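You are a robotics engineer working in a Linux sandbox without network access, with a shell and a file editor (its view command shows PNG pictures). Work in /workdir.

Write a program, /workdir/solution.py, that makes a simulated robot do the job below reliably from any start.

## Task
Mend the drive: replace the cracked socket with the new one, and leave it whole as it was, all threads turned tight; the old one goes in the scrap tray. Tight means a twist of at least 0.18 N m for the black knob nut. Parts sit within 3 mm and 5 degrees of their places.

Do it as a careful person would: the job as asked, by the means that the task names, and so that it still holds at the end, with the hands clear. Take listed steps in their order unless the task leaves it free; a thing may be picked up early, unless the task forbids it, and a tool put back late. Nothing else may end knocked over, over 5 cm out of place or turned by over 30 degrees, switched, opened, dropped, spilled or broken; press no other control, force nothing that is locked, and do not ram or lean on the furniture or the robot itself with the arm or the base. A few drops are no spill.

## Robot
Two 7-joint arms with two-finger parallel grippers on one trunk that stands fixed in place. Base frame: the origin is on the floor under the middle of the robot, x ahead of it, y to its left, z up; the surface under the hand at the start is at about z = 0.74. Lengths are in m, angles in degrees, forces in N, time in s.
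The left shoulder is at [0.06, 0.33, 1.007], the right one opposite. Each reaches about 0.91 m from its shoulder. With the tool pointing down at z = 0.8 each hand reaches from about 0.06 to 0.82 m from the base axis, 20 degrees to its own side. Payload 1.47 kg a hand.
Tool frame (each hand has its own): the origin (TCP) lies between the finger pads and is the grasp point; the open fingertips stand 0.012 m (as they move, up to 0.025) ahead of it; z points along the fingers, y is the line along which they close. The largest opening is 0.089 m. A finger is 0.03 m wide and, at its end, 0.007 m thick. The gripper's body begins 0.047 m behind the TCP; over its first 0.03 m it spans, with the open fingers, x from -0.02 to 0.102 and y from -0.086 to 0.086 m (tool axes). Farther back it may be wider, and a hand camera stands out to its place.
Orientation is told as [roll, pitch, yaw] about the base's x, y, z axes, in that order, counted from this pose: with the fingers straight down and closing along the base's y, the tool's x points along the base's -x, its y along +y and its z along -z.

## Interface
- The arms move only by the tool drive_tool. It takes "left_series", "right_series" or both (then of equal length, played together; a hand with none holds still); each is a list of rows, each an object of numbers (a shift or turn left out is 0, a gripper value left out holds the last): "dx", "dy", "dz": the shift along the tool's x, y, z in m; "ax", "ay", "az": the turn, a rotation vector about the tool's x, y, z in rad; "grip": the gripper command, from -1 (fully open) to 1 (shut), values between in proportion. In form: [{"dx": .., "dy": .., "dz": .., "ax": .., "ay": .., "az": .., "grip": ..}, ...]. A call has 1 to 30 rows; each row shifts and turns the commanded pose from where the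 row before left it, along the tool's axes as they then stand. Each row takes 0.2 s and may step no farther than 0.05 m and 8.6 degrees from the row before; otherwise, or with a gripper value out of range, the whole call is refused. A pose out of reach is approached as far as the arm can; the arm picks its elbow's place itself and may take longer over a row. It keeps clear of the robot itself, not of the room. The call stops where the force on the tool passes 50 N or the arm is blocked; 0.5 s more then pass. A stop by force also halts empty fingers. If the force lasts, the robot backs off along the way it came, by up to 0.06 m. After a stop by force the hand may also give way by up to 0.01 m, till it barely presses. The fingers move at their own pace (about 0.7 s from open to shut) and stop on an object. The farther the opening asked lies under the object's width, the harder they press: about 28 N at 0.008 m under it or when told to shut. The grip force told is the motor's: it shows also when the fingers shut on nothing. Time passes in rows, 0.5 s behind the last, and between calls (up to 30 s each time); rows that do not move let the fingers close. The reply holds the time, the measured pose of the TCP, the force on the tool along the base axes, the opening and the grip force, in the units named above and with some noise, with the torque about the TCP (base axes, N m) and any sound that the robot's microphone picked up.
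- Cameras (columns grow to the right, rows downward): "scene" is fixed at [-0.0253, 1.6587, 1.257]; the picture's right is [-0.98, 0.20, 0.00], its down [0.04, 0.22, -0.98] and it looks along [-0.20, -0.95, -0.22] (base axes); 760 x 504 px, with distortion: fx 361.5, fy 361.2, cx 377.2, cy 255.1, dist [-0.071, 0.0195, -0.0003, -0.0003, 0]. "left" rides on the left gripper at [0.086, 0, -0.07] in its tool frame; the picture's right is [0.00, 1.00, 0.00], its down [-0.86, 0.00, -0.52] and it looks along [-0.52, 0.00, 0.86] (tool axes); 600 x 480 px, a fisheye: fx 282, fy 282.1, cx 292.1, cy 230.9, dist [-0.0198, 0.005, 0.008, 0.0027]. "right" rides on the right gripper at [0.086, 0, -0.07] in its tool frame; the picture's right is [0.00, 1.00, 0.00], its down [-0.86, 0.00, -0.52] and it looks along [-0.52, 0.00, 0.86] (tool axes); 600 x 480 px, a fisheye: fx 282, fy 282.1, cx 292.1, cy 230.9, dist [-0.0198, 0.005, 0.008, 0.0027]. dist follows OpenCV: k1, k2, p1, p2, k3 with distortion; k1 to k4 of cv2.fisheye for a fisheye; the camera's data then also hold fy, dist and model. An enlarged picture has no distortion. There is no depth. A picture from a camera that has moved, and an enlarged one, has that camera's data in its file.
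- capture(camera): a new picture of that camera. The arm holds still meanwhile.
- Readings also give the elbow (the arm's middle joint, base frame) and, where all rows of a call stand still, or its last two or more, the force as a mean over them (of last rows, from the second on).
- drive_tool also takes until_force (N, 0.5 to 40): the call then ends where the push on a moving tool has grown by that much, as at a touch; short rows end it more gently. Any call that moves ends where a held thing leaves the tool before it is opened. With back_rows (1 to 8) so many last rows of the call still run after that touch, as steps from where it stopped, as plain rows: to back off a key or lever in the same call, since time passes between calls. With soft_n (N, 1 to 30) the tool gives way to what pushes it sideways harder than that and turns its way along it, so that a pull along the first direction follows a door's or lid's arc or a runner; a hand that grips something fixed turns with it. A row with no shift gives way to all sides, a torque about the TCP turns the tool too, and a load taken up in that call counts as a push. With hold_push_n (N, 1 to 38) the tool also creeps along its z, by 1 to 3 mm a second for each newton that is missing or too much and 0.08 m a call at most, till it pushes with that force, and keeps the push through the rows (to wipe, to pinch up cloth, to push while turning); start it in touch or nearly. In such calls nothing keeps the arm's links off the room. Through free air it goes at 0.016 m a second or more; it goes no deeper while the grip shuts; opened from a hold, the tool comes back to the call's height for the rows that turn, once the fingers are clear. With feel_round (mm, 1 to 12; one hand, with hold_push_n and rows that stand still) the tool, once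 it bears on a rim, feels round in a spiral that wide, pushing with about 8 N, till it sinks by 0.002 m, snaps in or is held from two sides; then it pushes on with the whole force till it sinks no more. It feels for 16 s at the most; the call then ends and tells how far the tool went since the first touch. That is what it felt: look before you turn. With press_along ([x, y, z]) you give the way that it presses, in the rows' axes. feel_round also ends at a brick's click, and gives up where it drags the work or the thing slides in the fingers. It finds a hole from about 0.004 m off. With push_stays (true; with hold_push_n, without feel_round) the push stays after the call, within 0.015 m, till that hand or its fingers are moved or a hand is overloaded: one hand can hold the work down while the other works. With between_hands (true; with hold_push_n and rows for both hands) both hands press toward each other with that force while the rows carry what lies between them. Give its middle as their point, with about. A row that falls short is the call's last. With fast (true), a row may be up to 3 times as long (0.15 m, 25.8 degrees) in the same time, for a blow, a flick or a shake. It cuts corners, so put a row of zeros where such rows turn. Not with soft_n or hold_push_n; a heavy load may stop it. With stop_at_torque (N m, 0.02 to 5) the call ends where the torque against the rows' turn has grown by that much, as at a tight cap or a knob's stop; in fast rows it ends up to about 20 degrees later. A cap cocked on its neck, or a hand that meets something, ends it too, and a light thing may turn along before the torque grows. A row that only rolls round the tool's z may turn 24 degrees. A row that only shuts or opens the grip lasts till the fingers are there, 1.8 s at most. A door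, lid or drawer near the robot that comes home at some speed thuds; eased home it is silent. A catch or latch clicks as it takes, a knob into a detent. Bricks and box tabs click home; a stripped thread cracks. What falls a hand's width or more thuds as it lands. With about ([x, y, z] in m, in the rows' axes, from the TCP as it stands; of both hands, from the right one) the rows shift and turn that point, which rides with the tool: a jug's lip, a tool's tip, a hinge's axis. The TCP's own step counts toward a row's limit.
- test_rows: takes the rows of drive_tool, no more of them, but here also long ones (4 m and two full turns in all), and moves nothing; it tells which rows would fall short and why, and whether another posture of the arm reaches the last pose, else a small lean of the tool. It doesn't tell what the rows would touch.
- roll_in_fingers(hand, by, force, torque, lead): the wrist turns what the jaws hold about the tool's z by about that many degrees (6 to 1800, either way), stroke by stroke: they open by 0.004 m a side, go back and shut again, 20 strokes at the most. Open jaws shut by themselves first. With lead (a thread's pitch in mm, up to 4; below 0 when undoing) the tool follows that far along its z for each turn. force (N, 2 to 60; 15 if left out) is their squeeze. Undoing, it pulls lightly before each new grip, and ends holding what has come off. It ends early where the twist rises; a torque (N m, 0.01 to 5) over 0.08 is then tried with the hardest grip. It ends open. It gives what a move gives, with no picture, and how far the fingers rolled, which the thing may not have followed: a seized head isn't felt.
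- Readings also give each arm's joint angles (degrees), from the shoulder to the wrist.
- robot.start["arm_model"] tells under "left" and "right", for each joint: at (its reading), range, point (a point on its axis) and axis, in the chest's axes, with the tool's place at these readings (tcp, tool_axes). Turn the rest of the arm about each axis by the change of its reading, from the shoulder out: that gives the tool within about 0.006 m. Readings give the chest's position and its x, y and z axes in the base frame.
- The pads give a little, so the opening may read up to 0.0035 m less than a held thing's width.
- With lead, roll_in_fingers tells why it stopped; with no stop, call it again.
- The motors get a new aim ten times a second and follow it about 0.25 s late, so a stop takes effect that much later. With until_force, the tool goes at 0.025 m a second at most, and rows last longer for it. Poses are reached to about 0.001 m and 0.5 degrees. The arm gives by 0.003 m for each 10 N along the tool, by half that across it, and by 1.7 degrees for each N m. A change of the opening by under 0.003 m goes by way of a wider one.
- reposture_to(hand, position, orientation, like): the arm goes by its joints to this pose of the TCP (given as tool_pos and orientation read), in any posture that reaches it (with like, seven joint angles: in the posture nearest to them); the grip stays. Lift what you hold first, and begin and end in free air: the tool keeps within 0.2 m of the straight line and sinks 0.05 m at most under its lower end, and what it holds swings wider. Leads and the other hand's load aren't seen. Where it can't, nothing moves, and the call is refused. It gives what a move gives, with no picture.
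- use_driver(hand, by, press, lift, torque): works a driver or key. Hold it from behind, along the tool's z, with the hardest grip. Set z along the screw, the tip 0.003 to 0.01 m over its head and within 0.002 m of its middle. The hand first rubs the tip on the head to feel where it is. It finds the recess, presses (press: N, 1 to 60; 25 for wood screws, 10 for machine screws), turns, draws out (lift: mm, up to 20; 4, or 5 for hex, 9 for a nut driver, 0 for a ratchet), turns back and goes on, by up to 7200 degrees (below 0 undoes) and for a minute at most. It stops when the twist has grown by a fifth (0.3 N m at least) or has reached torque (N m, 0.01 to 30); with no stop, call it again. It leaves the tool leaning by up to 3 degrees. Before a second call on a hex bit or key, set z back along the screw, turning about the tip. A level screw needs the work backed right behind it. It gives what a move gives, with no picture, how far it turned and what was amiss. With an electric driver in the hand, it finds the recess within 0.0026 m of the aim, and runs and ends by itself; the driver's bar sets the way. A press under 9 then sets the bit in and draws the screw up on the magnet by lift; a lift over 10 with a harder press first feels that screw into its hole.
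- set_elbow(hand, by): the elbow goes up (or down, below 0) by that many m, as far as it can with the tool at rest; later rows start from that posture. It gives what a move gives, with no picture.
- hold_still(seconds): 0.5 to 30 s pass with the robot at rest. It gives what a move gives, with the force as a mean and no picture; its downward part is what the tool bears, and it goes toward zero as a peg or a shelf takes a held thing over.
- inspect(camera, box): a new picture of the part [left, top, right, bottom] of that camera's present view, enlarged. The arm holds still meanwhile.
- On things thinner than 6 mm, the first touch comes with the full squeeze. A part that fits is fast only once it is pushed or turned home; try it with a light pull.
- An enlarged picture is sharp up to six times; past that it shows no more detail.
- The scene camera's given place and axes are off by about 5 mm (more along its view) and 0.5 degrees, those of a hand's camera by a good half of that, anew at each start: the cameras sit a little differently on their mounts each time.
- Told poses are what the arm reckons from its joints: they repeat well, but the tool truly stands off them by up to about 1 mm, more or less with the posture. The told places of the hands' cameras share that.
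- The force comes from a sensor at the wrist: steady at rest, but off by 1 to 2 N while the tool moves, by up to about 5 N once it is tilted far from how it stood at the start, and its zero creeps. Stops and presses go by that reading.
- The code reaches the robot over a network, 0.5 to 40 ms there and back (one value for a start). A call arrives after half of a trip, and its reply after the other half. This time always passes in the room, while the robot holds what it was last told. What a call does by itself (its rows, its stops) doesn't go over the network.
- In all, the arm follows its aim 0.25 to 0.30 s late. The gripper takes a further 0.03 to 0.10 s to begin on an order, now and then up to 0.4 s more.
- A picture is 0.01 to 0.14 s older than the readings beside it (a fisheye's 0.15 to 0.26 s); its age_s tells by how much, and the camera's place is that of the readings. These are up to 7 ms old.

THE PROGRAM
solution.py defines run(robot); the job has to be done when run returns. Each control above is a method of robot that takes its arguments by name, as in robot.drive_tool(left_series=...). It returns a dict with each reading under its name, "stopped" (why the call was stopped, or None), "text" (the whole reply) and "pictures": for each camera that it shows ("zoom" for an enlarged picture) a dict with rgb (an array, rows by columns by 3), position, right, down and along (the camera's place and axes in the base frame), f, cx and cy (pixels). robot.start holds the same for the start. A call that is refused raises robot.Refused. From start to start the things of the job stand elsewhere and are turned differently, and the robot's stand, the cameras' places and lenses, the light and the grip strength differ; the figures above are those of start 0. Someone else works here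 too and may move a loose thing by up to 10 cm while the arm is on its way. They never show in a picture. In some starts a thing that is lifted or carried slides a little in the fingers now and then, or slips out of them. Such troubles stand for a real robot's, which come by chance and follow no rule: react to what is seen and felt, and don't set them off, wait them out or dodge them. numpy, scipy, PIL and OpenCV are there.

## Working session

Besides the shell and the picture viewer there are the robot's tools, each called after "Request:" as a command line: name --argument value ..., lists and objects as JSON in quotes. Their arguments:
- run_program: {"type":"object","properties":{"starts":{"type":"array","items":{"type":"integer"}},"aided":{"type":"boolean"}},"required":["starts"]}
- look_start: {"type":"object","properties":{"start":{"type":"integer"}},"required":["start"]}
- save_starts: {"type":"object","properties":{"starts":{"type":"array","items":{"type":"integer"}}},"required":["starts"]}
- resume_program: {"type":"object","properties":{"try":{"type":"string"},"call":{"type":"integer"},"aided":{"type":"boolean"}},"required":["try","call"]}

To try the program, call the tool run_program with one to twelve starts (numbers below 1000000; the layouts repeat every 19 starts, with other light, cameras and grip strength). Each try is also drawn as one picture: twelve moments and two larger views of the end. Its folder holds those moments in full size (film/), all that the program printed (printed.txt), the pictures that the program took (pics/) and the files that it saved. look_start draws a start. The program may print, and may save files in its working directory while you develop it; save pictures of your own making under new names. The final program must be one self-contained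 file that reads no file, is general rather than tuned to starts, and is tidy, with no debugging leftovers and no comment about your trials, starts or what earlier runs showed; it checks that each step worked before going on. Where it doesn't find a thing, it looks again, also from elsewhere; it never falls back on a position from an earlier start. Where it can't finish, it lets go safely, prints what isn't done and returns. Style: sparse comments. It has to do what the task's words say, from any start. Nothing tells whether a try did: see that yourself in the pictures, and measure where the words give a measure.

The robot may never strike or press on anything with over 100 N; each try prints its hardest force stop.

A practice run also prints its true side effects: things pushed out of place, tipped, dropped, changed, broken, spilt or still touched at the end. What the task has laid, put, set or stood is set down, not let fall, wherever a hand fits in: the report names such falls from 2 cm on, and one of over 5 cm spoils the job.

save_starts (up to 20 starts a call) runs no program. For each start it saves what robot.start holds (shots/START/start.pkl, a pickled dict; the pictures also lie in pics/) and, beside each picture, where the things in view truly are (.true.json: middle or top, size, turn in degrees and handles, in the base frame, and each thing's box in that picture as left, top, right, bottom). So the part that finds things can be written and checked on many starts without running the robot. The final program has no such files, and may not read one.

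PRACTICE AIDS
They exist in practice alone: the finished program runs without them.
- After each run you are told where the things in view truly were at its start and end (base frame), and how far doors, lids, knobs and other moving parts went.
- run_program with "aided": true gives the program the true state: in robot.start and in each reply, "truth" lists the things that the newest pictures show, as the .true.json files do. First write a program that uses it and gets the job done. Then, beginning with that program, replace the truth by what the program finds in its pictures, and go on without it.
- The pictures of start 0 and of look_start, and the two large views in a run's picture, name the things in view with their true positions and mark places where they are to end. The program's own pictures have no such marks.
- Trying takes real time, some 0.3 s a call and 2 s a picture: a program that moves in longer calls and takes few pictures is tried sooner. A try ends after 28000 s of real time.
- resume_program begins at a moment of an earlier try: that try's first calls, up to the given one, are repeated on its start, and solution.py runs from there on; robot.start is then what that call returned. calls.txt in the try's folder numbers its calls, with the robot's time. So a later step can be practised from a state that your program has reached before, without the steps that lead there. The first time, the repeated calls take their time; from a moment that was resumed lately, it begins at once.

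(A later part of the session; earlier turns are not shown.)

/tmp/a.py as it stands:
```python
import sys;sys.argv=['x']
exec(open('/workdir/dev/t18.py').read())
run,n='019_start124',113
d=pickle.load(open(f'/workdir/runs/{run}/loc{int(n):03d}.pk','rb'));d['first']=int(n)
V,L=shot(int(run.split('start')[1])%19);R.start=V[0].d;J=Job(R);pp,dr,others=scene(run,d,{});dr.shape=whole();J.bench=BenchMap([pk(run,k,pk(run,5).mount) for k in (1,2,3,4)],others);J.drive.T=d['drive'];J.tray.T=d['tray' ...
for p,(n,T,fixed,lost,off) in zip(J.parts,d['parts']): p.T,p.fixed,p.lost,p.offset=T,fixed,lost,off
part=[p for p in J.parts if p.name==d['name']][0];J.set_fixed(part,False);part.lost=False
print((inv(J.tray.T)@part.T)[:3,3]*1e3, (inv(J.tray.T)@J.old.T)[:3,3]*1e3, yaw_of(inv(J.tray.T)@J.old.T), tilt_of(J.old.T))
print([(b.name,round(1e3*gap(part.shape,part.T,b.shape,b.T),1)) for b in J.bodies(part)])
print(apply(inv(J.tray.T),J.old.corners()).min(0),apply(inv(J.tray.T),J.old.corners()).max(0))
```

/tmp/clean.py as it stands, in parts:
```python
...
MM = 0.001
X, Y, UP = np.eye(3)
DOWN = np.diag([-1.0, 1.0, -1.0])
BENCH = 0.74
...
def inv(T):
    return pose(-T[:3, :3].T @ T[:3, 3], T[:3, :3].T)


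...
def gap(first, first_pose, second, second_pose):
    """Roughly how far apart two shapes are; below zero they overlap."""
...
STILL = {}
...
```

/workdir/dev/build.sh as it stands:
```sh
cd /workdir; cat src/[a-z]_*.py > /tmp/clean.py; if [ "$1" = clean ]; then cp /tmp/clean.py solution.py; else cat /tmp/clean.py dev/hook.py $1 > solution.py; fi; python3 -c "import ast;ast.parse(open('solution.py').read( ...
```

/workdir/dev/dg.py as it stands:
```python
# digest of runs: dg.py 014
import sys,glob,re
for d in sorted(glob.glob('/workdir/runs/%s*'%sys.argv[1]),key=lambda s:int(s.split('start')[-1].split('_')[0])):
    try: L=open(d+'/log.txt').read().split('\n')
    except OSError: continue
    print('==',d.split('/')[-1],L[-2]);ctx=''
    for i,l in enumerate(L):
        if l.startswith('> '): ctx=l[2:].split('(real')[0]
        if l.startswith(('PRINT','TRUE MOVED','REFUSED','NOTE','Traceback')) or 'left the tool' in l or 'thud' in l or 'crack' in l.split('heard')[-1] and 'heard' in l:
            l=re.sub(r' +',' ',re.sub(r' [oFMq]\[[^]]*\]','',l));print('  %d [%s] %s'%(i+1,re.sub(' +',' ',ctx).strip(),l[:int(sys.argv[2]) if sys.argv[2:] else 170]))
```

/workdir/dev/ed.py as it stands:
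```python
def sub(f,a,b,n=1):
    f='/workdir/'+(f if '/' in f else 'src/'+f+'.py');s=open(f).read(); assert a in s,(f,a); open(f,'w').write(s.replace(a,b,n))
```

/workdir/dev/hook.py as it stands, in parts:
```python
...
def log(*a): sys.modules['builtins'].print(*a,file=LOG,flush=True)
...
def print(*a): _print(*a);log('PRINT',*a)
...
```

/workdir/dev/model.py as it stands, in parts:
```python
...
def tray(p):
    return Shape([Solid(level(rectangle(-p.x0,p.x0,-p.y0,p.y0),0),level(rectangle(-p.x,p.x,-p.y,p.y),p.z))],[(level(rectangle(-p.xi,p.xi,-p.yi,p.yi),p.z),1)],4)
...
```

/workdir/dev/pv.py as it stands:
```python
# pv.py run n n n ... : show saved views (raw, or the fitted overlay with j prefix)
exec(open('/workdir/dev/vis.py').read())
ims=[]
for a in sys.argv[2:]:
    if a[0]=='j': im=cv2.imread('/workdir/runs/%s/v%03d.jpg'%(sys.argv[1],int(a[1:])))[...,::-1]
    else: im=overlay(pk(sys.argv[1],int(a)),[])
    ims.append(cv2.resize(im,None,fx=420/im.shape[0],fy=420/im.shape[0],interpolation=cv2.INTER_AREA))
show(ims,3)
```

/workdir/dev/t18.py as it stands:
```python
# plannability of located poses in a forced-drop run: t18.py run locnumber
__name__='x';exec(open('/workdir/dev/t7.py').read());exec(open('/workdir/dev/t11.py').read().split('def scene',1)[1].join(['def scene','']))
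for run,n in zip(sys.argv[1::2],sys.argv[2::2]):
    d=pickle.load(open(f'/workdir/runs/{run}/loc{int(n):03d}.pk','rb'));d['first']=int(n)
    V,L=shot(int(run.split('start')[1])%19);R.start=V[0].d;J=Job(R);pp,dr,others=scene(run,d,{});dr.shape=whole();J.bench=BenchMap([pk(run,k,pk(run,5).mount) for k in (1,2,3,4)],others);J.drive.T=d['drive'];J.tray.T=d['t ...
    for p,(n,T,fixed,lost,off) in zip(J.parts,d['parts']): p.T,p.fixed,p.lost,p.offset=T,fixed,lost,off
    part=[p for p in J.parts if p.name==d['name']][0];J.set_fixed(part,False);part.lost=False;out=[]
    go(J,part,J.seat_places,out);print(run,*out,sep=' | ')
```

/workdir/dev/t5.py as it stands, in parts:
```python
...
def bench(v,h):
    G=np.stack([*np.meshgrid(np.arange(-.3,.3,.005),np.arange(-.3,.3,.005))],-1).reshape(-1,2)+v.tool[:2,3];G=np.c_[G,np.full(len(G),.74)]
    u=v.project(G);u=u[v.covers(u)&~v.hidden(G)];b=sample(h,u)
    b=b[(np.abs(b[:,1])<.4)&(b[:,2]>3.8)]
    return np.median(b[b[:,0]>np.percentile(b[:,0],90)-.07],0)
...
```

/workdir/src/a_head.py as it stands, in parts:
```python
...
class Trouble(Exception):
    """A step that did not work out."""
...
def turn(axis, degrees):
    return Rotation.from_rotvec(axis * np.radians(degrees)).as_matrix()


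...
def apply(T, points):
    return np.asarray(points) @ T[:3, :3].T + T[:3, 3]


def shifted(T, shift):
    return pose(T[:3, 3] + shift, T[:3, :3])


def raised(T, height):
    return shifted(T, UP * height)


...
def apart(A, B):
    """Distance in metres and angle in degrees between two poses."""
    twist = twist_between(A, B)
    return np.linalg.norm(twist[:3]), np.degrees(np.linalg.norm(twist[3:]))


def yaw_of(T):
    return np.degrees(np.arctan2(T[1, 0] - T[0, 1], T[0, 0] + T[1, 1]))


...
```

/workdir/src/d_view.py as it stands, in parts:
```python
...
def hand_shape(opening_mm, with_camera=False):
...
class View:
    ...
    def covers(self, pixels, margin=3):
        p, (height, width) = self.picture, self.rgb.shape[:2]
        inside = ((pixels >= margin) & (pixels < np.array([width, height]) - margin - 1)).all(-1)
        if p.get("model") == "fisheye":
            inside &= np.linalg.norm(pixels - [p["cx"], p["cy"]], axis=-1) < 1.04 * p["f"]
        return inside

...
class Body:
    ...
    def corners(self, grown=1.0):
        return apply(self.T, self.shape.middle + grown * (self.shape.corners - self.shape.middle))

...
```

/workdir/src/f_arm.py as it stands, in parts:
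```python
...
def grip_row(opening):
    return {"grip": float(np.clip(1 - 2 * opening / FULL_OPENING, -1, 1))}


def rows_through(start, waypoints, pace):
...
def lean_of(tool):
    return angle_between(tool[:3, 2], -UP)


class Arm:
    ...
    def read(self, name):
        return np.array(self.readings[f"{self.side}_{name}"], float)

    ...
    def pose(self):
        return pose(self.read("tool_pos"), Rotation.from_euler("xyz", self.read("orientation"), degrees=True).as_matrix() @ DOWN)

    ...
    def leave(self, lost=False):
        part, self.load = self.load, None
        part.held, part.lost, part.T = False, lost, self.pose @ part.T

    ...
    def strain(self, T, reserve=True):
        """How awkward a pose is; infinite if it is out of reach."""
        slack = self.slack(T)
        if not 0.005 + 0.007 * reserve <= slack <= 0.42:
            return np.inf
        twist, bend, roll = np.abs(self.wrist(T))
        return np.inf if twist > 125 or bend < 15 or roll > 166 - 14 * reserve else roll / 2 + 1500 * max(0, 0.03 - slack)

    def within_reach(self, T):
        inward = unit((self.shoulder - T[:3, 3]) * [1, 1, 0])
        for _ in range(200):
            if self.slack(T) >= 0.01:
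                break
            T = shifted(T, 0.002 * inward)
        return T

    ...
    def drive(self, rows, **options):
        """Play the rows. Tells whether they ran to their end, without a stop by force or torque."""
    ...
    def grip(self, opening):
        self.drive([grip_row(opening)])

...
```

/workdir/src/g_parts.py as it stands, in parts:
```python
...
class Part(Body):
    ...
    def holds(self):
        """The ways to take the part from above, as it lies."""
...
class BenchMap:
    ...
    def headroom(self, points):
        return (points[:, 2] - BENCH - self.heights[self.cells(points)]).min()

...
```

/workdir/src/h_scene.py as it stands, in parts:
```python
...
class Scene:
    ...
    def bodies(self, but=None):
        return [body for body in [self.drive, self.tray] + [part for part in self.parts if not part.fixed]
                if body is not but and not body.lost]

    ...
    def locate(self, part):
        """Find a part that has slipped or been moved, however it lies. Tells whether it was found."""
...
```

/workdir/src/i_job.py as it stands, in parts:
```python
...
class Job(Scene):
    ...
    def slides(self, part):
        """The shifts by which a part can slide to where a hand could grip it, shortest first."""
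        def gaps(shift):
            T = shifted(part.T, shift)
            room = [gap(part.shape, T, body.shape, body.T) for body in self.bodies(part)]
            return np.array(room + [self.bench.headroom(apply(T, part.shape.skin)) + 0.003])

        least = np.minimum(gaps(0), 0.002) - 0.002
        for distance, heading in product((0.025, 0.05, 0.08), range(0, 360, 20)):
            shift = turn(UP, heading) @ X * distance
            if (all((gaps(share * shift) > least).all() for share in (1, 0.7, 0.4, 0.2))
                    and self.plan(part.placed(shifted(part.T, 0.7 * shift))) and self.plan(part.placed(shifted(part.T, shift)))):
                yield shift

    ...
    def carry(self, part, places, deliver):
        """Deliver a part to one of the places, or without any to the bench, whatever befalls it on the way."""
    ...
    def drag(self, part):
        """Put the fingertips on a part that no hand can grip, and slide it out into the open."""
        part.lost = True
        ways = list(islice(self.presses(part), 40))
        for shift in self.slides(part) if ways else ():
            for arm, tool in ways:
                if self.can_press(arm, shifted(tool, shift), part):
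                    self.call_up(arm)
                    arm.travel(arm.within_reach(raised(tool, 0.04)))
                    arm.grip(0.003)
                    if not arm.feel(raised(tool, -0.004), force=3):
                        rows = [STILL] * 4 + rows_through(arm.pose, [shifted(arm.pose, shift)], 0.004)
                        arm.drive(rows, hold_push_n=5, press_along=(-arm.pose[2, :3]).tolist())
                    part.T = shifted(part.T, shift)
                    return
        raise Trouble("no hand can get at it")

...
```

```bash
cd /workdir && cat >> /tmp/a.py <<'E'
for hold in part.holds():
    if lean_of(part.T@hold.tool)<10:
        tool=part.T@hold.tool;hand=hand_shape(round(hold.opening/MM),True)
        print(round(lean_of(tool)),round(yaw_of(tool@inv(pose(rotation=DOWN)))),hold.width,[round(a.strain(tool)) if a.strain(tool)<1e9 else 'inf' for a in J.arms],round(1e3*J.bench.headroom(apply(tool,hand.skin)),1),[(b.name[:5],round(1e3*gap(b.shape,b.T,hand,tool),1)) for b in J.bodies(part)])
print(J.tray.T[:3,3],yaw_of(J.tray.T),J.drive.T[:3,3],yaw_of(J.drive.T))
E
python3 /tmp/a.py | cut -c1-200 | head -50; python3 dev/pv.py 019_start124 113 116 117
```

```text
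[-43.22  12.12   6.68] [ 1.47 -0.47  6.21] -135.48332776010446 0.4256718249704614
[('drive', np.float64(43.9)), ('scrap tray', np.float64(2.6)), ('first knob nut', np.float64(365.4)), ('cracked socket', np.float64(14.3))]
[-0.03 -0.03  0.01] [0.03 0.03 0.03]
0 -24 0.029 ['inf', 61] 15.7 [('drive', np.float64(22.4)), ('scrap', np.float64(-0.9)), ('first', np.float64(229.4)), ('crack', np.float64(7.5))]
5 -24 0.029 ['inf', 63] 14.3 [('drive', np.float64(23.1)), ('scrap', np.float64(-0.8)), ('first', np.float64(234.2)), ('crack', np.float64(7.0))]
5 -24 0.029 ['inf', 57] 14.3 [('drive', np.float64(23.2)), ('scrap', np.float64(-0.3)), ('first', np.float64(224.6)), ('crack', np.float64(8.0))]
9 -24 0.029 ['inf', 65] 13.2 [('drive', np.float64(23.2)), ('scrap', np.float64(-0.7)), ('first', np.float64(238.1)), ('crack', np.float64(6.2))]
9 -24 0.029 ['inf', 54] 13.2 [('drive', np.float64(24.1)), ('scrap', np.float64(-0.4)), ('first', np.float64(220.8)), ('crack', np.float64(8.3))]
0 156 0.029 [6, 29] 15.7 [('drive', np.float64(22.4)), ('scrap', np.float64(-0.9)), ('first', np.float64(255.6)), ('crack', np.float64(7.5))]
5 156 0.029 [7, 33] 14.3 [('drive', np.float64(23.2)), ('scrap', np.float64(-0.3)), ('first', np.float64(251.0)), ('crack', np.float64(8.0))]
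5 156 0.029 [6, 27] 14.3 [('drive', np.float64(23.1)), ('scrap', np.float64(-0.8)), ('first', np.float64(260.0)), ('crack', np.float64(7.0))]
9 156 0.029 [8, 36] 13.2 [('drive', np.float64(24.1)), ('scrap', np.float64(-0.4)), ('first', np.float64(247.3)), ('crack', np.float64(8.3))]
9 156 0.029 [5, 25] 13.2 [('drive', np.float64(23.2)), ('scrap', np.float64(-0.7)), ('first', np.float64(263.4)), ('crack', np.float64(6.2))]
0 21 0.029 [61, 'inf'] 15.6 [('drive', np.float64(34.0)), ('scrap', np.float64(-0.6)), ('first', np.float64(254.1)), ('crack', np.float64(-1.0))]
5 21 0.029 [64, 'inf'] 14.2 [('drive', np.float64(30.0)), ('scrap', np.float64(-0.3)), ('first', np.float64(249.9)), ('crack', np.float64(-1.2))]
5 21 0.029 [58, 'inf'] 14.2 [('drive', np.float64(34.2)), ('scrap', np.float64(-0.9)), ('first', np.float64(258.2)), ('crack', np.float64(-1.0))]
9 21 0.029 [66, 'inf'] 13.2 [('drive', np.float64(21.1)), ('scrap', np.float64(0.0)), ('first', np.float64(246.5)), ('crack', np.float64(-1.3))]
9 21 0.029 [55, 'inf'] 13.2 [('drive', np.float64(34.2)), ('scrap', np.float64(-0.9)), ('first', np.float64(261.3)), ('crack', np.float64(-0.9))]
0 -159 0.029 [29, 7] 15.6 [('drive', np.float64(19.3)), ('scrap', np.float64(-0.6)), ('first', np.float64(230.1)), ('crack', np.float64(-1.0))]
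5 -159 0.029 [32, 8] 14.2 [('drive', np.float64(19.5)), ('scrap', np.float64(-0.9)), ('first', np.float64(234.6)), ('crack', np.float64(-1.0))]
5 -159 0.029 [26, 6] 14.2 [('drive', np.float64(16.5)), ('scrap', np.float64(-0.3)), ('first', np.float64(225.8)), ('crack', np.float64(-1.2))]
9 -159 0.029 [35, 10] 13.2 [('drive', np.float64(19.5)), ('scrap', np.float64(-0.9)), ('first', np.float64(238.1)), ('crack', np.float64(-0.9))]
9 -159 0.029 [24, 6] 13.2 [('drive', np.float64(18.1)), ('scrap', np.float64(0.0)), ('first', np.float64(222.3)), ('crack', np.float64(-1.3))]
0 66 0.029 [38, 75] 15.6 [('drive', np.float64(37.3)), ('scrap', np.float64(-3.4)), ('first', np.float64(271.9)), ('crack', np.float64(-0.7))]
5 66 0.029 [42, 'inf'] 14.3 [('drive', np.float64(35.1)), ('scrap', np.float64(-3.4)), ('first', np.float64(261.7)), ('crack', np.float64(-0.6))]
5 66 0.029 [35, 72] 14.3 [('drive', np.float64(39.7)), ('scrap', np.float64(-3.4)), ('first', np.float64(281.7)), ('crack', np.float64(-0.8))]
9 66 0.029 [45, 'inf'] 13.2 [('drive', np.float64(33.5)), ('scrap', np.float64(-3.4)), ('first', np.float64(253.3)), ('crack', np.float64(-0.6))]
9 66 0.029 [33, 70] 13.2 [('drive', np.float64(41.7)), ('scrap', np.float64(-3.4)), ('first', np.float64(289.1)), ('crack', np.float64(-0.9))]
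0 -114 0.029 [52, 15] 15.6 [('drive', np.float64(-4.7)), ('scrap', np.float64(-3.4)), ('first', np.float64(211.7)), ('crack', np.float64(-0.7))]
5 -114 0.029 [55, 18] 14.3 [('drive', np.float64(4.0)), ('scrap', np.float64(-3.4)), ('first', np.float64(223.2)), ('crack', np.float64(-0.8))]
5 -114 0.029 [48, 14] 14.3 [('drive', np.float64(-14.5)), ('scrap', np.float64(-3.4)), ('first', np.float64(200.1)), ('crack', np.float64(-0.6))]
9 -114 0.029 [57, 20] 13.2 [('drive', np.float64(10.3)), ('scrap', np.float64(-3.4)), ('first', np.float64(232.3)), ('crack', np.float64(-0.9))]
9 -114 0.029 [45, 13] 13.2 [('drive', np.float64(-19.6)), ('scrap', np.float64(-3.4)), ('first', np.float64(190.8)), ('crack', np.float64(-0.6))]
0 111 0.029 [16, 52] 15.8 [('drive', np.float64(31.7)), ('scrap', np.float64(-2.8)), ('first', np.float64(272.7)), ('crack', np.float64(3.4))]
5 111 0.029 [18, 55] 14.4 [('drive', np.float64(26.1)), ('scrap', np.float64(-2.8)), ('first', np.float64(262.4)), ('crack', np.float64(3.4))]
5 111 0.029 [14, 48] 14.4 [('drive', np.float64(33.4)), ('scrap', np.float64(-2.8)), ('first', np.float64(282.6)), ('crack', np.float64(3.4))]
9 111 0.029 [20, 58] 13.3 [('drive', np.float64(24.5)), ('scrap', np.float64(-2.8)), ('first', np.float64(253.8)), ('crack', np.float64(3.5))]
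9 111 0.029 [14, 45] 13.3 [('drive', np.float64(38.4)), ('scrap', np.float64(-2.8)), ('first', np.float64(290.1)), ('crack', np.float64(2.9))]
0 -69 0.029 [74, 38] 15.8 [('drive', np.float64(20.5)), ('scrap', np.float64(-2.8)), ('first', np.float64(211.6)), ('crack', np.float64(3.4))]
5 -69 0.029 [76, 42] 14.4 [('drive', np.float64(26.2)), ('scrap', np.float64(-2.8)), ('first', np.float64(223.3)), ('crack', np.float64(3.4))]
5 -69 0.029 [72, 35] 14.4 [('drive', np.float64(16.0)), ('scrap', np.float64(-2.8)), ('first', np.float64(199.8)), ('crack', np.float64(3.4))]
9 -69 0.029 ['inf', 45] 13.3 [('drive', np.float64(29.5)), ('scrap', np.float64(-2.8)), ('first', np.float64(232.5)), ('crack', np.float64(2.9))]
9 -69 0.029 [70, 32] 13.3 [('drive', np.float64(16.7)), ('scrap', np.float64(-2.8)), ('first', np.float64(190.4)), ('crack', np.float64(3.5))]
[ 0.56 -0.03  0.74] 0.9902876863480348 [0.57 0.19 0.74] -84.54507890998538
```

View /tmp/m.png

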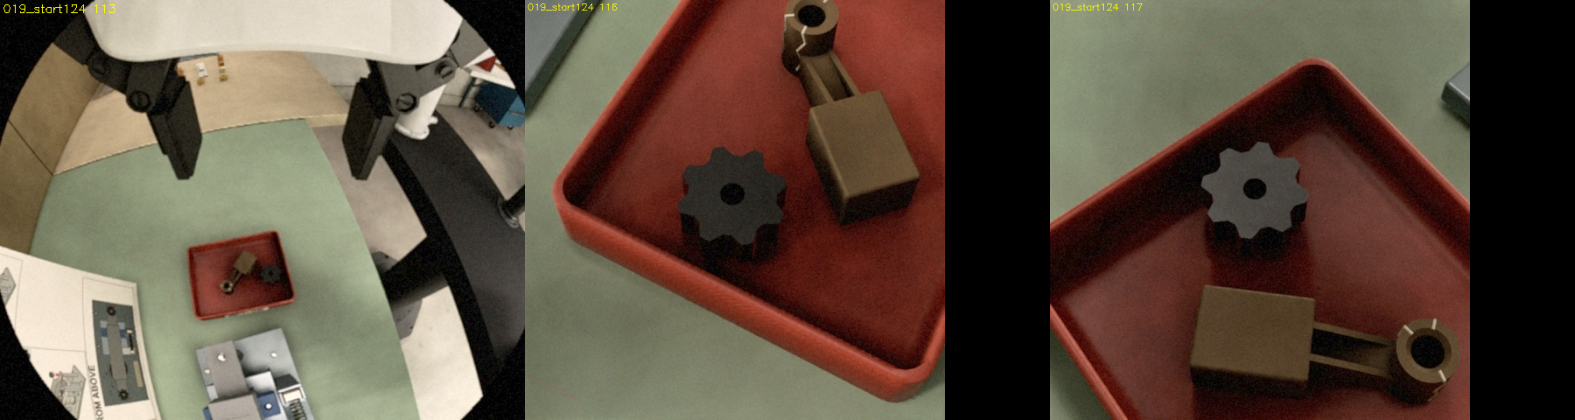

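```bash
cd /workdir && python3 - <<'E'
exec(open('/workdir/dev/ed.py').read())
sub('i_job',"product((0.025, 0.05, 0.08), range(0, 360, 20))","product((0.012, 0.025, 0.05, 0.08), range(0, 360, 20))")
E
python3 dev/t18.py 019_start124 113 019_start120 80 019_start123 108
cat > dev/x_drag.py <<'E'
def steps(self):
    yield "survey", self.survey
    def test():
        part=self.new
        for lean,head,dist in ((0,40,.025),(17,200,.05),(33,120,.03)):
            def presses(p,lean=lean):
                return ((a,T) for a,T in Job.presses(self,p) if abs(lean_of(T)-lean)<2)
            def slides(p):
                for h in range(head,head+360,45):
                    s=turn(UP,h)@X*dist
                    if all(gap(p.shape,shifted(p.T,s),b.shape,b.T)>.01 for b in self.bodies(p)): log('NOTE shift',s*1e3);yield s
            self.presses,self.slides=presses,slides
            b=part.T
            try: self.drag(part)
            except Trouble as e: print(e)
            self.locate(part);log('NOTE moved',(part.T[:3,3]-b[:3,3])*1e3,apart(b,part.T))
        del self.presses,self.slides
        for part in self.covers[:1]:
            self.carry(part,None,None)
            for lean,head,dist in ((0,40,.012),(17,200,.025),(33,120,.03)):
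                def presses(p,lean=lean):
                    return ((a,T) for a,T in Job.presses(self,p) if abs(lean_of(T)-lean)<2)
                def slides(p):
                    for h in range(head,head+360,45):
                        s=turn(UP,h)@X*dist
                        if all(gap(p.shape,shifted(p.T,s),b.shape,b.T)>.01 for b in self.bodies(p)): log('NOTE shift',s*1e3);yield s
                self.presses,self.slides=presses,slides
                b=part.T
                try: self.drag(part)
                except Trouble as e: print(e)
                self.locate(part);log('NOTE moved',(part.T[:3,3]-b[:3,3])*1e3,apart(b,part.T))
    yield "test", test
Job.steps=steps
E
bash dev/build.sh dev/x_drag.py
```

```text
019_start124 | DRAG [9. 8. 0.] l0 3s | sec:l w29 l0>0 r-33>87
019_start120 | DRAG [ 9. 49.  0.] l33 1s | kee:r w68 l30>29 r21>-12 | kee:l w22 l0>0 r-24>27
019_start123 | DRAG [25. 43.  0.] l0 3s | spr:l w12 l1>0 r82>79
1879 solution.py
```

Request:
run_program --starts '[2,8]' --aided true

```text
start 2: the program ran to its end; ended at 519 s after 262 calls; force stops 0; side effects: none; picture: runs/021_start2/film.png
truly, at the start (base frame, m): drive frame middle [0.601, 0.149, 0.805], turned -81.0 degrees; new socket middle [0.424, 0.09, 0.752], turned -81.0 degrees; keeper block middle [0.614, 0.102, 0.846], turned -81.0 degrees; drive motor middle [0.588, 0.176, 0.816], turned -81.0 degrees; pulley guard middle [0.607, 0.15, 0.872], turned -81.0 degrees; tension spring pack middle [0.564, 0.116, 0.864], turned -81.0 degrees; black knob nut middle [0.592, 0.254, 0.873], turned -81.0 degrees; black knob nut middle [0.623, 0.046, 0.873], turned -81.0 degrees; cracked socket middle [0.612, 0.121, 0.828], turned -81.0 degrees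; scrap tray top [0.553, -0.223, 0.744], turned -86.0 degrees; scrap tray middle [0.553, -0.223, 0.752], turned -89.0 degrees
truly, at the end (base frame, m): drive frame middle [0.601, 0.149, 0.805], turned -81.0 degrees; new socket middle [0.386, 0.078, 0.752], turned -83.0 degrees; keeper block middle [0.614, 0.103, 0.846], turned -81.0 degrees; drive motor middle [0.588, 0.176, 0.816], turned -81.0 degrees; pulley guard middle [0.607, 0.15, 0.872], turned -81.0 degrees; tension spring pack middle [0.564, 0.116, 0.864], turned -81.0 degrees; black knob nut middle [0.583, 0.34, 0.752], turned 35.0 degrees; black knob nut middle [0.623, 0.046, 0.873], turned -81.0 degrees; cracked socket middle [0.611, 0.121, 0.828], turned -81.0 degrees; scrap tray top [0.553, -0.223, 0.744], turned -86.0 degrees
The drive is mended.

start 8: the program ran to its end; ended at 539 s after 276 calls; force stops 0; side effects: none; picture: runs/021_start8/film.png
truly, at the start (base frame, m): drive frame middle [0.615, 0.238, 0.805], turned -41.0 degrees; new socket middle [0.566, -0.06, 0.752], turned 179.0 degrees; keeper block middle [0.655, 0.211, 0.846], turned -41.0 degrees; drive motor middle [0.588, 0.25, 0.816], turned -41.0 degrees; pulley guard middle [0.619, 0.242, 0.872], turned -41.0 degrees; tension spring pack middle [0.608, 0.188, 0.864], turned -41.0 degrees; black knob nut middle [0.54, 0.311, 0.873], turned -41.0 degrees; black knob nut middle [0.698, 0.174, 0.873], turned -41.0 degrees; cracked socket middle [0.641, 0.223, 0.828], turned -41.0 degrees; scrap tray top [0.693, -0.025, 0.744], turned -100.0 degrees
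truly, at the end (base frame, m): drive frame middle [0.615, 0.238, 0.805], turned -41.0 degrees; new socket middle [0.526, -0.056, 0.752], turned -177.0 degrees; keeper block middle [0.655, 0.211, 0.846], turned -41.0 degrees; drive motor middle [0.588, 0.25, 0.816], turned -41.0 degrees; pulley guard middle [0.619, 0.243, 0.872], turned -41.0 degrees; tension spring pack middle [0.608, 0.188, 0.864], turned -41.0 degrees; black knob nut middle [0.529, 0.417, 0.752], turned -102.0 degrees; black knob nut middle [0.698, 0.174, 0.873], turned -41.0 degrees; cracked socket middle [0.641, 0.223, 0.828], turned -41.0 degrees; scrap tray top [0.693, -0.025, 0.744], turned -100.0 degrees
The drive is mended.
```

```bash
cd /workdir && python3 dev/dg.py 021 190; grep -h -A0 "hold_push" runs/021_start*/log.txt | cut -c1-330
```

```text
== 021_start2 END real 559
  20 [drag new socket] NOTE shift [19.15 16.07 0. ]
  25 [drag new socket] TRUE MOVED new socket [424. 90. 752. -81. 0.] [443. 105. 752. -82. 0.]
  27 [drag new socket] TRUE MOVED new socket [443. 105. 752. -82. 0.] [443. 114. 752. -85. 0.]
  47 [drag new socket] NOTE located True new socket [443.93 113.84 741.17] y-85.0 t0.1 m0.83 {[0.443, 0.114, 0.752] y-85.0 t0 z[0.74, 0.764]} loc010
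  48 [drag new socket] NOTE moved [20.27 24.12 1.44] (np.float64(0.031542176539796074), np.float64(4.647122644319255))
  50 [drag new socket] NOTE shift [-46.98 -17.1 0. ]
  56 [drag new socket] TRUE MOVED new socket [443. 114. 752. -85. 0.] [399. 100. 752. -85. 0.]
  58 [drag new socket] TRUE MOVED new socket [399. 100. 752. -85. 0.] [400. 78. 752. -83. 0.]
  78 [drag new socket] NOTE located True new socket [400.41 77.19 741.36] y-83.3 t0.6 m0.85 {[0.4, 0.077, 0.752] y-83.0 t0 z[0.74, 0.764]} loc016
  79 [drag new socket] NOTE moved [-43.52 -36.66 0.19] (np.float64(0.056899347982038787), np.float64(1.7852390458573242))
  81 [drag new socket] NOTE shift [-15. 25.98 0. ]
  87 [drag new socket] TRUE MOVED new socket [400. 78. 752. -83. 0.] [386. 105. 752. -83. 0.]
  89 [drag new socket] TRUE MOVED new socket [386. 105. 752. -83. 0.] [386. 78. 752. -83. 0.]
  109 [drag new socket] NOTE located True new socket [386.27 77.34 741.24] y-83.1 t0.7 m0.85 {[0.386, 0.078, 0.752] y-83.0 t0 z[0.74, 0.764]} loc022
  110 [drag new socket] NOTE moved [-14.15 0.15 -0.12] (np.float64(0.014149301395778111), np.float64(0.2404565914653891))
  262 [drag first knob nut] NOTE shift [9.19 7.71 0. ]
  288 [drag first knob nut] NOTE located True first knob nut [603.41 356.7 741.56] y42.2 t0.2 m0.84 {[0.603, 0.357, 0.75] y38.0 t0 z[0.74, 0.76]} {[0.623, 0.046, 0.873] y-81.0 t0 z[0.863, 0.883]} loc033
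  289 [drag first knob nut] NOTE moved [6.92 2.1 1.56] (np.float64(0.007400519228727846), np.float64(1.7561841799813862))
  291 [drag first knob nut] NOTE shift [-23.49 -8.55 0. ]
  317 [drag first knob nut] NOTE located True first knob nut [582.12 346.13 745.6 ] y44.0 t40.2 m0.90 {[0.583, 0.34, 0.752] y35.0 t40 z[0.732, 0.772]} {[0.623, 0.046, 0.873] y-81.0 t0 z[0.863, 0.883]} loc039
  318 [drag first knob nut] NOTE moved [-21.29 -10.57 4.04] (np.float64(0.024110098219421932), np.float64(40.157274965606554))
  320 [drag first knob nut] NOTE shift [-15. 25.98 0. ]
  346 [drag first knob nut] NOTE located True first knob nut [582.37 346.16 745.74] y44.1 t40.2 m0.89 {[0.583, 0.34, 0.752] y35.0 t40 z[0.732, 0.772]} {[0.623, 0.046, 0.873] y-81.0 t0 z[0.863, 0.883]} loc045
  347 [drag first knob nut] NOTE moved [0.25 0.03 0.14] (np.float64(0.0002854157285571036), np.float64(0.3355104622310672))
  348 [drag first knob nut] PRINT The drive is mended.
== 021_start8 END real 569
  20 [drag new socket] NOTE shift [19.15 16.07 0. ]
  25 [drag new socket] TRUE MOVED new socket [566. -61. 752. 179. 0.] [584. -46. 752. 179. 0.]
  27 [drag new socket] TRUE MOVED new socket [584. -46. 752. 179. 0.] [584. -41. 752. 178. 0.]
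  47 [drag new socket] NOTE located True new socket [584.65 -40.88 742.07] y177.8 t0.3 m0.81 {[0.584, -0.041, 0.752] y178.0 t0 z[0.74, 0.764]} loc010
  48 [drag new socket] NOTE moved [19.1 19.19 2.55] (np.float64(0.027197437208593803), np.float64(0.4516794104577988))
  50 [drag new socket] NOTE shift [-46.98 -17.1 0. ]
  56 [drag new socket] TRUE MOVED new socket [584. -41. 752. 178. 0.] [540. -54. 752. 179. 0.]
  58 [drag new socket] TRUE MOVED new socket [540. -54. 752. 179. 0.] [ 539. -68. 752. -180. 0.]
  78 [drag new socket] NOTE located True new socket [540.03 -68.22 741.87] y179.8 t0.4 m0.78 {[0.539, -0.068, 0.752] y-180.0 t0 z[0.74, 0.764]} loc016
  79 [drag new socket] NOTE moved [-44.61 -27.34 -0.2 ] (np.float64(0.05232190950783513), np.float64(2.0709870341138727))
  81 [drag new socket] NOTE shift [-15. 25.98 0. ]
  99 [drag new socket] TRUE MOVED new socket [ 540. -68. 752. -180. 0.] [ 524. -39. 752. -178. 0.]
  101 [drag new socket] TRUE MOVED new socket [ 524. -39. 752. -178. 0.] [ 528. -58. 755. -176. 23.]
  121 [drag new socket] NOTE located True new socket [528.11 -56.6 740.79] y-177.4 t0.3 m0.80 {[0.526, -0.056, 0.752] y-177.0 t0 z[0.74, 0.764]} loc026
  122 [drag new socket] NOTE moved [-11.92 11.62 -1.08] (np.float64(0.01668373965955147), np.float64(2.7181523367741356))
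  274 [drag first knob nut] NOTE shift [9.19 7.71 0. ]
  300 [drag first knob nut] NOTE located True first knob nut [546.74 436.61 741.29] y86.3 t0.4 m0.87 {[0.546, 0.436, 0.75] y-98.0 t0 z[0.74, 0.76]} {[0.698, 0.174, 0.873] y-41.0 t0 z[0.863, 0.883]} loc037
  301 [drag first knob nut] NOTE moved [11.05 7.4 1.29] (np.float64(0.013360992683041513), np.float64(1.5142393320644945))
  303 [drag first knob nut] NOTE shift [-23.49 -8.55 0. ]
  329 [drag first knob nut] NOTE located True first knob nut [527.97 423.72 745.57] y88.7 t40.4 m0.90 {[0.529, 0.417, 0.752] y-102.0 t40 z[0.732, 0.772]} {[0.698, 0.174, 0.873] y-41.0 t0 z[0.863, 0.883]} loc043
  330 [drag first knob nut] NOTE moved [-18.77 -12.89 4.28] (np.float64(0.023166401168228348), np.float64(40.152341533645625))
  332 [drag first knob nut] NOTE shift [-15. 25.98 0. ]
  358 [drag first knob nut] NOTE located True first knob nut [527.87 423.46 745.77] y88.8 t40.4 m0.89 {[0.529, 0.417, 0.752] y-102.0 t40 z[0.732, 0.772]} {[0.698, 0.174, 0.873] y-41.0 t0 z[0.863, 0.883]} loc049
  359 [drag first knob nut] NOTE moved [-0.1 -0.27 0.2 ] (np.float64(0.00034764963690145557), np.float64(0.23856063430193847))
  360 [drag first knob nut] PRINT The drive is mended.
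   c19 drive l t48 n11 {'hold_push_n': 5} p[443.6  96.9 784.3] o[ 0.  -0.3 -0.3] F[-1.2 -1.2  5.6] M[-0.05  0.09  0.01] w0.0 q[  43   14  -11  133    5   32 -152]  
--
   c47 drive l t104 n17 {'hold_push_n': 5} p[400.8  87.9 783.4] o[17.1 -0.3  0. ] F[1.6 0.6 5.7] M[ 0.06  0.01 -0.02] w3.2 q[  35   16    6  129  -20   48 -124]  
--
   c75 drive l t164 n12 {'hold_push_n': 5} p[387.5  87.6 781.5] o[33.  -0.3 -0.2] F[ 0.7 -1.4  4.9] M[ 0.03 -0.01 -0.03] w3.7 q[  57   24  -10  120  -20   63 -120]  
--
   c180 drive l t362 n8 {'hold_push_n': 5} p[605.8 364.4 784.4] o[ 0.   0.1 45.1] F[-1.4 -0.7  7.5] M[-0.1   0.08  0.01] w0.0 q[ -11   29    8  110   -6   42 -134]  
--
   c208 drive l t414 n11 {'hold_push_n': 5} p[595.8 352.7 784.9] o[16.6 -4.5 14.4] F[ 1.  -0.2  4.4] M[ 0.01  0.02 -0.01] w2.3 q[ -11   29   15  111  -35   47 -137]  
--
   c236 drive l t472 n12 {'hold_push_n': 5} p[581.8 371.9 795.1] o[ -32.2    8.2 -122.3] F[-0.5 -0.3  0.9] M[-0.04 -0.09 -0.05] w3.2 q[ 24  45 -27  87  -4  76  63]  
--
   c19 drive l t52 n11 {'hold_push_n': 5} p[577.2 -46.1 784.6] o[-0.1 -0.1  0. ] F[-0.9 -1.3  5. ] M[-0.03  0.07  0.01] w0.0 q[  30   45    7   82   -6   53 -140]  
--
   c47 drive l t108 n17 {'hold_push_n': 5} p[532.4 -58.3 783.6] o[17.2 -0.3  0.1] F[2.1 0.  4.5] M[0.06 0.13 0.02] w3.2 q[  42   49    2   74  -15   70 -129]  
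--
   c89 drive r t193 n12 {'hold_push_n': 5} p[531.2 -47.6 784.4] o[32.1 -8.3 12.7] F[ 0.5 -0.7  3.9] M[-0.03  0.   -0.02] w3.6 q[ 22  27   2 118  58  35 140]  
--
   c194 drive l t383 n8 {'hold_push_n': 5} p[545.  439.7 784.5] o[-0.3 -0.4 44.8] F[-1.3 -0.7  5.5] M[0.03 0.01 0.  ] w0.0 q[ -11   21   -2  123    1   36 -149]  
--
   c222 drive l t435 n11 {'hold_push_n': 5} p[537.7 433.  784.6] o[16.6 -4.5 14.5] F[1.8 0.4 4.1] M[0.05 0.09 0.02] w2.8 q[  -9   20    2  125  -30   36 -147]  
--
   c250 drive l t492 n12 {'hold_push_n': 5} p[512.7 444.3 808.9] o[  9.4  31.5 -72.3] F[ 0.4 -0.2  0.1] M[0.03 0.04 0.04] w3.2 q[  3  16  -6 129 -48  45 140]  
```

```bash
cd /workdir && python3 - <<'E'
exec(open('/workdir/dev/ed.py').read())
sub('i_job',"""                    part.T = shifted(part.T, shift)
                    return
""","""                    part.T = shifted(part.T, shift)
                    return arm.move(arm.within_reach(raised(arm.pose, 0.03)), pace=0.015)
""")
E
cat > dev/x_drop.py <<'E'
_convey=Job.convey;DROPS={};RNG=[]
def convey(self,arm,target):
    if not RNG: RNG.append(np.random.default_rng(int(abs(self.arms[0].wide.rgb.sum()))%100000))
    rng=RNG[0];part=arm.load;n=DROPS.get(part.name,0)
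    if n or max(lean_of(arm.pose), lean_of(target)) > TIPPED or rng.random()>PDROP.get(part.name.split()[0],.25): return _convey(self,arm,target)
    DROPS[part.name]=1
    def move(*w,pace):
        rows=rows_through(arm.pose,w,pace);k=int(rng.integers(len(rows)//3,len(rows)))
        rows=rows[:k+2];rows[k].update(grip_row(arm.hold.width+.009));arm.load=None
        arm.drive(rows+[STILL]*2);arm.grip(0);arm.load=part;arm.leave(lost=True)
        log('NOTE forced drop',part.name,'row',k,'from z%.0f'%(1e3*(part.corners()[:,2].min()-BENCH)),'D',(1e3*apply(inv(self.drive.T),part.T[:3,3])).round())
        raise Trouble('it slipped out of the fingers')
    arm.move=move
    try: _convey(self,arm,target)
    finally: del arm.move
Job.convey=convey
PDROP={'motor':.1}
E
bash dev/build.sh dev/x_drop.py
```

```text
1863 solution.py
```

Request:
run_program --starts '[120,121,122,123,124,126]' --aided true

```text
start 120: the program ran to its end; ended at 1489 s after 788 calls; force stops 0; side effects: none; picture: runs/022_start120/film.png
truly, at the start (base frame, m): drive frame middle [0.672, 0.097, 0.805], turned -87.0 degrees; new socket middle [0.518, 0.235, 0.752], turned 47.0 degrees; keeper block middle [0.681, 0.05, 0.846], turned -87.0 degrees; drive motor middle [0.662, 0.125, 0.816], turned -87.0 degrees; pulley guard middle [0.678, 0.098, 0.872], turned -87.0 degrees; tension spring pack middle [0.632, 0.068, 0.864], turned -87.0 degrees; black knob nut middle [0.673, 0.203, 0.873], turned -87.0 degrees; black knob nut middle [0.684, -0.007, 0.873], turned -87.0 degrees; cracked socket middle [0.68, 0.068, 0.828], turned -87.0 degrees; scrap tray top [0.78, -0.17, 0.744], turned -129.0 degrees
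truly, at the end (base frame, m): drive frame middle [0.67, 0.097, 0.805], turned -87.0 degrees; new socket middle [0.679, 0.069, 0.828], turned -87.0 degrees; keeper block middle [0.68, 0.05, 0.846], turned 93.0 degrees; drive motor middle [0.661, 0.125, 0.816], turned -87.0 degrees; pulley guard middle [0.677, 0.098, 0.872], turned -87.0 degrees; tension spring pack middle [0.63, 0.068, 0.864], turned -87.0 degrees; black knob nut middle [0.671, 0.203, 0.873], turned -25.0 degrees; black knob nut middle [0.682, -0.007, 0.873], turned -129.0 degrees; cracked socket middle [0.78, -0.171, 0.756], turned -102.0 degrees; scrap tray top [0.78, -0.17, 0.744], turned -129.0 degrees
cracked socket: the scrap tray is not where it was
keeper: it slipped out of the fingers
keeper: the left hand fell short of its aim
motor: the left hand fell short of its aim
spring pack: the spring pack is not where it was
first knob nut: it slipped out of the fingers
The drive is mended.

start 121: the program ran to its end; ended at 991 s after 596 calls; force stops 0; side effects: dr nut2 is still touched; picture: runs/022_start121/film.png
truly, at the start (base frame, m): drive frame middle [0.574, 0.179, 0.805], turned -152.0 degrees; new socket middle [0.449, -0.222, 0.752], turned -54.0 degrees; keeper block middle [0.535, 0.15, 0.846], turned -152.0 degrees; drive motor middle [0.595, 0.2, 0.816], turned -152.0 degrees; pulley guard middle [0.577, 0.173, 0.872], turned -152.0 degrees; tension spring pack middle [0.53, 0.202, 0.864], turned -152.0 degrees; black knob nut middle [0.669, 0.223, 0.873], turned -152.0 degrees; black knob nut middle [0.484, 0.123, 0.873], turned -152.0 degrees; cracked socket middle [0.551, 0.159, 0.828], turned -152.0 degrees; scrap tray top [0.665, -0.208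, 0.744], turned -79.0 degrees; scrap tray middle [0.665, -0.208, 0.752], turned -82.0 degrees
truly, at the end (base frame, m): drive frame middle [0.573, 0.18, 0.805], turned -152.0 degrees; new socket middle [0.55, 0.16, 0.828], turned -152.0 degrees; keeper block middle [0.534, 0.151, 0.846], turned -152.0 degrees; drive motor middle [0.594, 0.2, 0.816], turned -152.0 degrees; pulley guard middle [0.577, 0.174, 0.872], turned -152.0 degrees; tension spring pack middle [0.529, 0.203, 0.864], turned -151.0 degrees; black knob nut middle [0.706, 0.283, 0.75], turned -30.0 degrees; black knob nut middle [0.483, -0.029, 1.197], turned 131.0 degrees; cracked socket middle [0.663, -0.209, 0.755], turned -82.0 degrees; scrap tray top [0.665, -0.208, 0.744], turned -79.0 degrees
first knob nut: it slipped out of the fingers
second knob nut: it slipped out of the fingers
cracked socket: it slipped out of the fingers
keeper: it slipped out of the fingers
spring pack: it slipped out of the fingers
second knob nut: it found no way there; nothing moved
second knob nut: something is in the way where it is to be put down
second knob nut: it found no way there; nothing moved
second knob nut: it found no way there; nothing moved
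second knob nut: it found no way there; nothing moved
second knob nut: it found no way there; nothing moved
second knob nut: it found no way there; nothing moved
second knob nut: it found no way there; nothing moved
second knob nut: it found no way there; nothing moved
second knob nut: it found no way there; nothing moved
second knob nut: it found no way there; nothing moved
second knob nut: it found no way there; nothing moved
second knob nut: it found no way there; nothing moved
second knob nut: it found no way there; nothing moved
Stopped: the second knob nut could not be moved. Not done: fit the second knob nut; fit the first knob nut.
Clearing the hands: it found no way there; nothing moved
Clearing the hands: it found no way there; nothing moved
Clearing the hands: it found no way there; nothing moved
Clearing the hands: it found no way there; nothing moved

start 122: the program ran to its end; ended at 1395 s after 793 calls; force stops 0; side effects: none; picture: runs/022_start122/film.png
truly, at the start (base frame, m): drive frame middle [0.615, 0.238, 0.805], turned -41.0 degrees; new socket middle [0.566, -0.06, 0.752], turned 179.0 degrees; keeper block middle [0.655, 0.211, 0.846], turned -41.0 degrees; drive motor middle [0.588, 0.25, 0.816], turned -41.0 degrees; pulley guard middle [0.619, 0.242, 0.872], turned -41.0 degrees; tension spring pack middle [0.608, 0.188, 0.864], turned -41.0 degrees; black knob nut middle [0.54, 0.311, 0.873], turned -41.0 degrees; black knob nut middle [0.698, 0.174, 0.873], turned -41.0 degrees; cracked socket middle [0.641, 0.223, 0.828], turned -41.0 degrees; scrap tray top [0.693, -0.025, 0.744], turned -100.0 degrees; scrap tray middle [0.693, -0.025, 0.752], turned -103.0 degrees
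truly, at the end (base frame, m): drive frame middle [0.615, 0.238, 0.805], turned -41.0 degrees; new socket middle [0.641, 0.223, 0.828], turned -41.0 degrees; keeper block middle [0.656, 0.211, 0.846], turned -41.0 degrees; drive motor middle [0.588, 0.251, 0.816], turned -41.0 degrees; pulley guard middle [0.715, 0.446, 0.754], turned 19.0 degrees; tension spring pack middle [0.582, 0.144, 0.747], turned 49.0 degrees; black knob nut middle [0.535, 0.431, 0.75], turned -99.0 degrees; black knob nut middle [0.716, 0.326, 0.75], turned -126.0 degrees; cracked socket middle [0.693, -0.026, 0.756], turned -118.0 degrees; scrap tray top [0.693, -0.025, 0.744], turned -100.0 degrees
new socket: the new socket is not where it was
spring pack: it slipped out of the fingers
spring pack: the fingers met something on the way to it
spring pack: the fingers met something on the way to it
spring pack: the fingers met something on the way to it
spring pack: the fingers met something on the way to it
spring pack: the fingers met something on the way to it
spring pack: the fingers met something on the way to it
spring pack: the fingers met something on the way to it
spring pack: the fingers met something on the way to it
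spring pack: the fingers met something on the way to it
spring pack: the fingers met something on the way to it
spring pack: the fingers met something on the way to it
spring pack: the fingers met something on the way to it
spring pack: the fingers met something on the way to it
Stopped: the spring pack could not be moved. Not done: fit the spring pack; fit the guard; fit the second knob nut; fit the first knob nut.

start 123: the program ran to its end; ended at 618 s after 355 calls; force stops 0; side effects: none; picture: runs/022_start123/film.png
truly, at the start (base frame, m): drive frame middle [0.599, 0.245, 0.805], turned -112.0 degrees; new socket middle [0.522, -0.177, 0.752], turned 171.0 degrees; keeper block middle [0.586, 0.198, 0.846], turned -112.0 degrees; drive motor middle [0.602, 0.274, 0.816], turned -112.0 degrees; pulley guard middle [0.605, 0.242, 0.872], turned -112.0 degrees; tension spring pack middle [0.55, 0.235, 0.864], turned -112.0 degrees; black knob nut middle [0.644, 0.34, 0.873], turned -112.0 degrees; black knob nut middle [0.565, 0.145, 0.873], turned -112.0 degrees; cracked socket middle [0.593, 0.215, 0.828], turned -112.0 degrees; scrap tray top [0.515, 0.001, 0.744], turned 180.0 degrees; scrap tray middle [0.515, 0.001, 0.752], turned 177.0 degrees
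truly, at the end (base frame, m): drive frame middle [0.597, 0.245, 0.805], turned -113.0 degrees; new socket middle [0.629, 0.591, 0.752], turned -152.0 degrees; keeper block middle [0.739, 0.274, 0.751], turned 127.0 degrees; drive motor middle [0.47, 0.526, 0.804], turned -143.0 degrees; pulley guard middle [0.474, 0.311, 0.754], turned -113.0 degrees; tension spring pack middle [0.597, 0.477, 0.747], turned -174.0 degrees; black knob nut middle [0.686, 0.431, 0.75], turned 160.0 degrees; black knob nut middle [0.686, 0.101, 0.75], turned 132.0 degrees; cracked socket middle [0.515, 0.0, 0.756], turned -138.0 degrees; scrap tray top [0.514, 0.001, 0.744], turned 180.0 degrees; brass thumb nut middle [0.525, -0.625, 0.748], turned -90.0 degrees
keeper: it slipped out of the fingers
new socket: it slipped out of the fingers
new socket: it found no way there; nothing moved
new socket: it found no way there; nothing moved
new socket: it found no way there; nothing moved
new socket: it found no way there; nothing moved
new socket: it found no way there; nothing moved
new socket: it found no way there; nothing moved
new socket: it found no way there; nothing moved
new socket: it found no way there; nothing moved
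new socket: it found no way there; nothing moved
new socket: it found no way there; nothing moved
new socket: it found no way there; nothing moved
new socket: it found no way there; nothing moved
new socket: it found no way there; nothing moved
Stopped: the new socket could not be moved. Not done: fit the new socket; fit the keeper; fit the motor; fit the spring pack; fit the guard; fit the second knob nut; fit the first knob nut.
Clearing the hands: it found no way there; nothing moved
Clearing the hands: it found no way there; nothing moved
Clearing the hands: the new socket is not where it was

start 124: the program ran to its end; ended at 1410 s after 794 calls; force stops 0; side effects: dr scrap tipped; dr nut2 is still touched; dr scrap is still touched; picture: runs/022_start124/film.png
truly, at the start (base frame, m): drive frame middle [0.568, 0.191, 0.805], turned -85.0 degrees; new socket middle [0.448, 0.143, 0.752], turned -48.0 degrees; keeper block middle [0.579, 0.144, 0.846], turned -85.0 degrees; drive motor middle [0.557, 0.219, 0.816], turned -85.0 degrees; pulley guard middle [0.575, 0.192, 0.872], turned -85.0 degrees; tension spring pack middle [0.53, 0.16, 0.864], turned -85.0 degrees; black knob nut middle [0.566, 0.296, 0.873], turned -85.0 degrees; black knob nut middle [0.584, 0.087, 0.873], turned -85.0 degrees; cracked socket middle [0.578, 0.162, 0.828], turned -85.0 degrees; scrap tray top [0.561, -0.026, 0.744], turned -176.0 degrees; scrap tray middle [0.561, -0.026, 0.752], turned -179.0 degrees
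truly, at the end (base frame, m): drive frame middle [0.566, 0.189, 0.805], turned -84.0 degrees; new socket middle [0.576, 0.16, 0.828], turned -85.0 degrees; keeper block middle [0.577, 0.142, 0.846], turned -84.0 degrees; drive motor middle [0.555, 0.217, 0.816], turned -84.0 degrees; pulley guard middle [0.573, 0.189, 0.872], turned -84.0 degrees; tension spring pack middle [0.528, 0.158, 0.864], turned -84.0 degrees; black knob nut middle [0.533, 0.384, 0.75], turned 37.0 degrees; black knob nut middle [0.467, -0.2, 1.196], turned 46.0 degrees; cracked socket middle [0.471, -0.266, 1.196], turned -116.0 degrees; scrap tray top [0.49, -0.237, 1.225], turned -170.0 degrees; scrap tray middle [0.481, -0.238, 1.227], turned 179.0 degrees; brass thumb nut middle [0.525, -0.625, 0.748], turned -90.0 degrees
motor: it does not sit in the fingers as it should
keeper: it slipped out of the fingers
keeper: no hand can get at it
keeper: the left hand was stopped in row 3 (left hand): the held thing left the tool; the commanded pose is now the measured one
keeper: the fingers met something on the way to it
motor: the motor is not where it was
motor: the left hand was stopped in row 5 (left hand): the arm was blocked; the commanded pose is now the measured one
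spring pack: it slipped out of the fingers
guard: it slipped out of the fingers
second knob nut: it slipped out of the fingers
second knob nut: something is in the way where it is to be put down
second knob nut: it found no way there; nothing moved
second knob nut: it found no way there; nothing moved
second knob nut: it found no way there; nothing moved
second knob nut: it found no way there; nothing moved
second knob nut: it found no way there; nothing moved
second knob nut: it found no way there; nothing moved
second knob nut: it found no way there; nothing moved
second knob nut: it found no way there; nothing moved
second knob nut: it found no way there; nothing moved
second knob nut: it found no way there; nothing moved
second knob nut: it found no way there; nothing moved
second knob nut: it found no way there; nothing moved
Stopped: the second knob nut could not be moved. Not done: fit the second knob nut; fit the first knob nut.
Clearing the hands: it found no way there; nothing moved
Clearing the hands: it found no way there; nothing moved
Clearing the hands: it found no way there; nothing moved
Clearing the hands: it found no way there; nothing moved

start 126: the program ran to its end; ended at 1143 s after 634 calls; force stops 0; side effects: none; picture: runs/022_start126/film.png
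truly, at the start (base frame, m): drive frame middle [0.55, 0.135, 0.805], turned -122.0 degrees; new socket middle [0.557, -0.112, 0.752], turned 37.0 degrees; keeper block middle [0.531, 0.091, 0.846], turned -122.0 degrees; drive motor middle [0.558, 0.164, 0.816], turned -122.0 degrees; pulley guard middle [0.556, 0.132, 0.872], turned -122.0 degrees; tension spring pack middle [0.501, 0.133, 0.864], turned -122.0 degrees; black knob nut middle [0.611, 0.221, 0.873], turned -122.0 degrees; black knob nut middle [0.501, 0.042, 0.873], turned -122.0 degrees; cracked socket middle [0.54, 0.106, 0.828], turned -122.0 degrees; scrap tray top [0.716, -0.355, 0.744], turned -126.0 degrees
truly, at the end (base frame, m): drive frame middle [0.549, 0.135, 0.805], turned -122.0 degrees; new socket middle [0.54, 0.107, 0.828], turned -122.0 degrees; keeper block middle [0.53, 0.091, 0.846], turned -121.0 degrees; drive motor middle [0.558, 0.164, 0.816], turned -122.0 degrees; pulley guard middle [0.555, 0.131, 0.872], turned -122.0 degrees; tension spring pack middle [0.5, 0.134, 0.864], turned 59.0 degrees; black knob nut middle [0.61, 0.221, 0.873], turned -114.0 degrees; black knob nut middle [0.5, 0.043, 0.873], turned 47.0 degrees; cracked socket middle [0.717, -0.354, 0.756], turned -99.0 degrees; scrap tray top [0.716, -0.355, 0.744], turned -126.0 degrees
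guard: it slipped out of the fingers
cracked socket: the scrap tray is not where it was
spring pack: it slipped out of the fingers
first knob nut: it slipped out of the fingers
The drive is mended.
```

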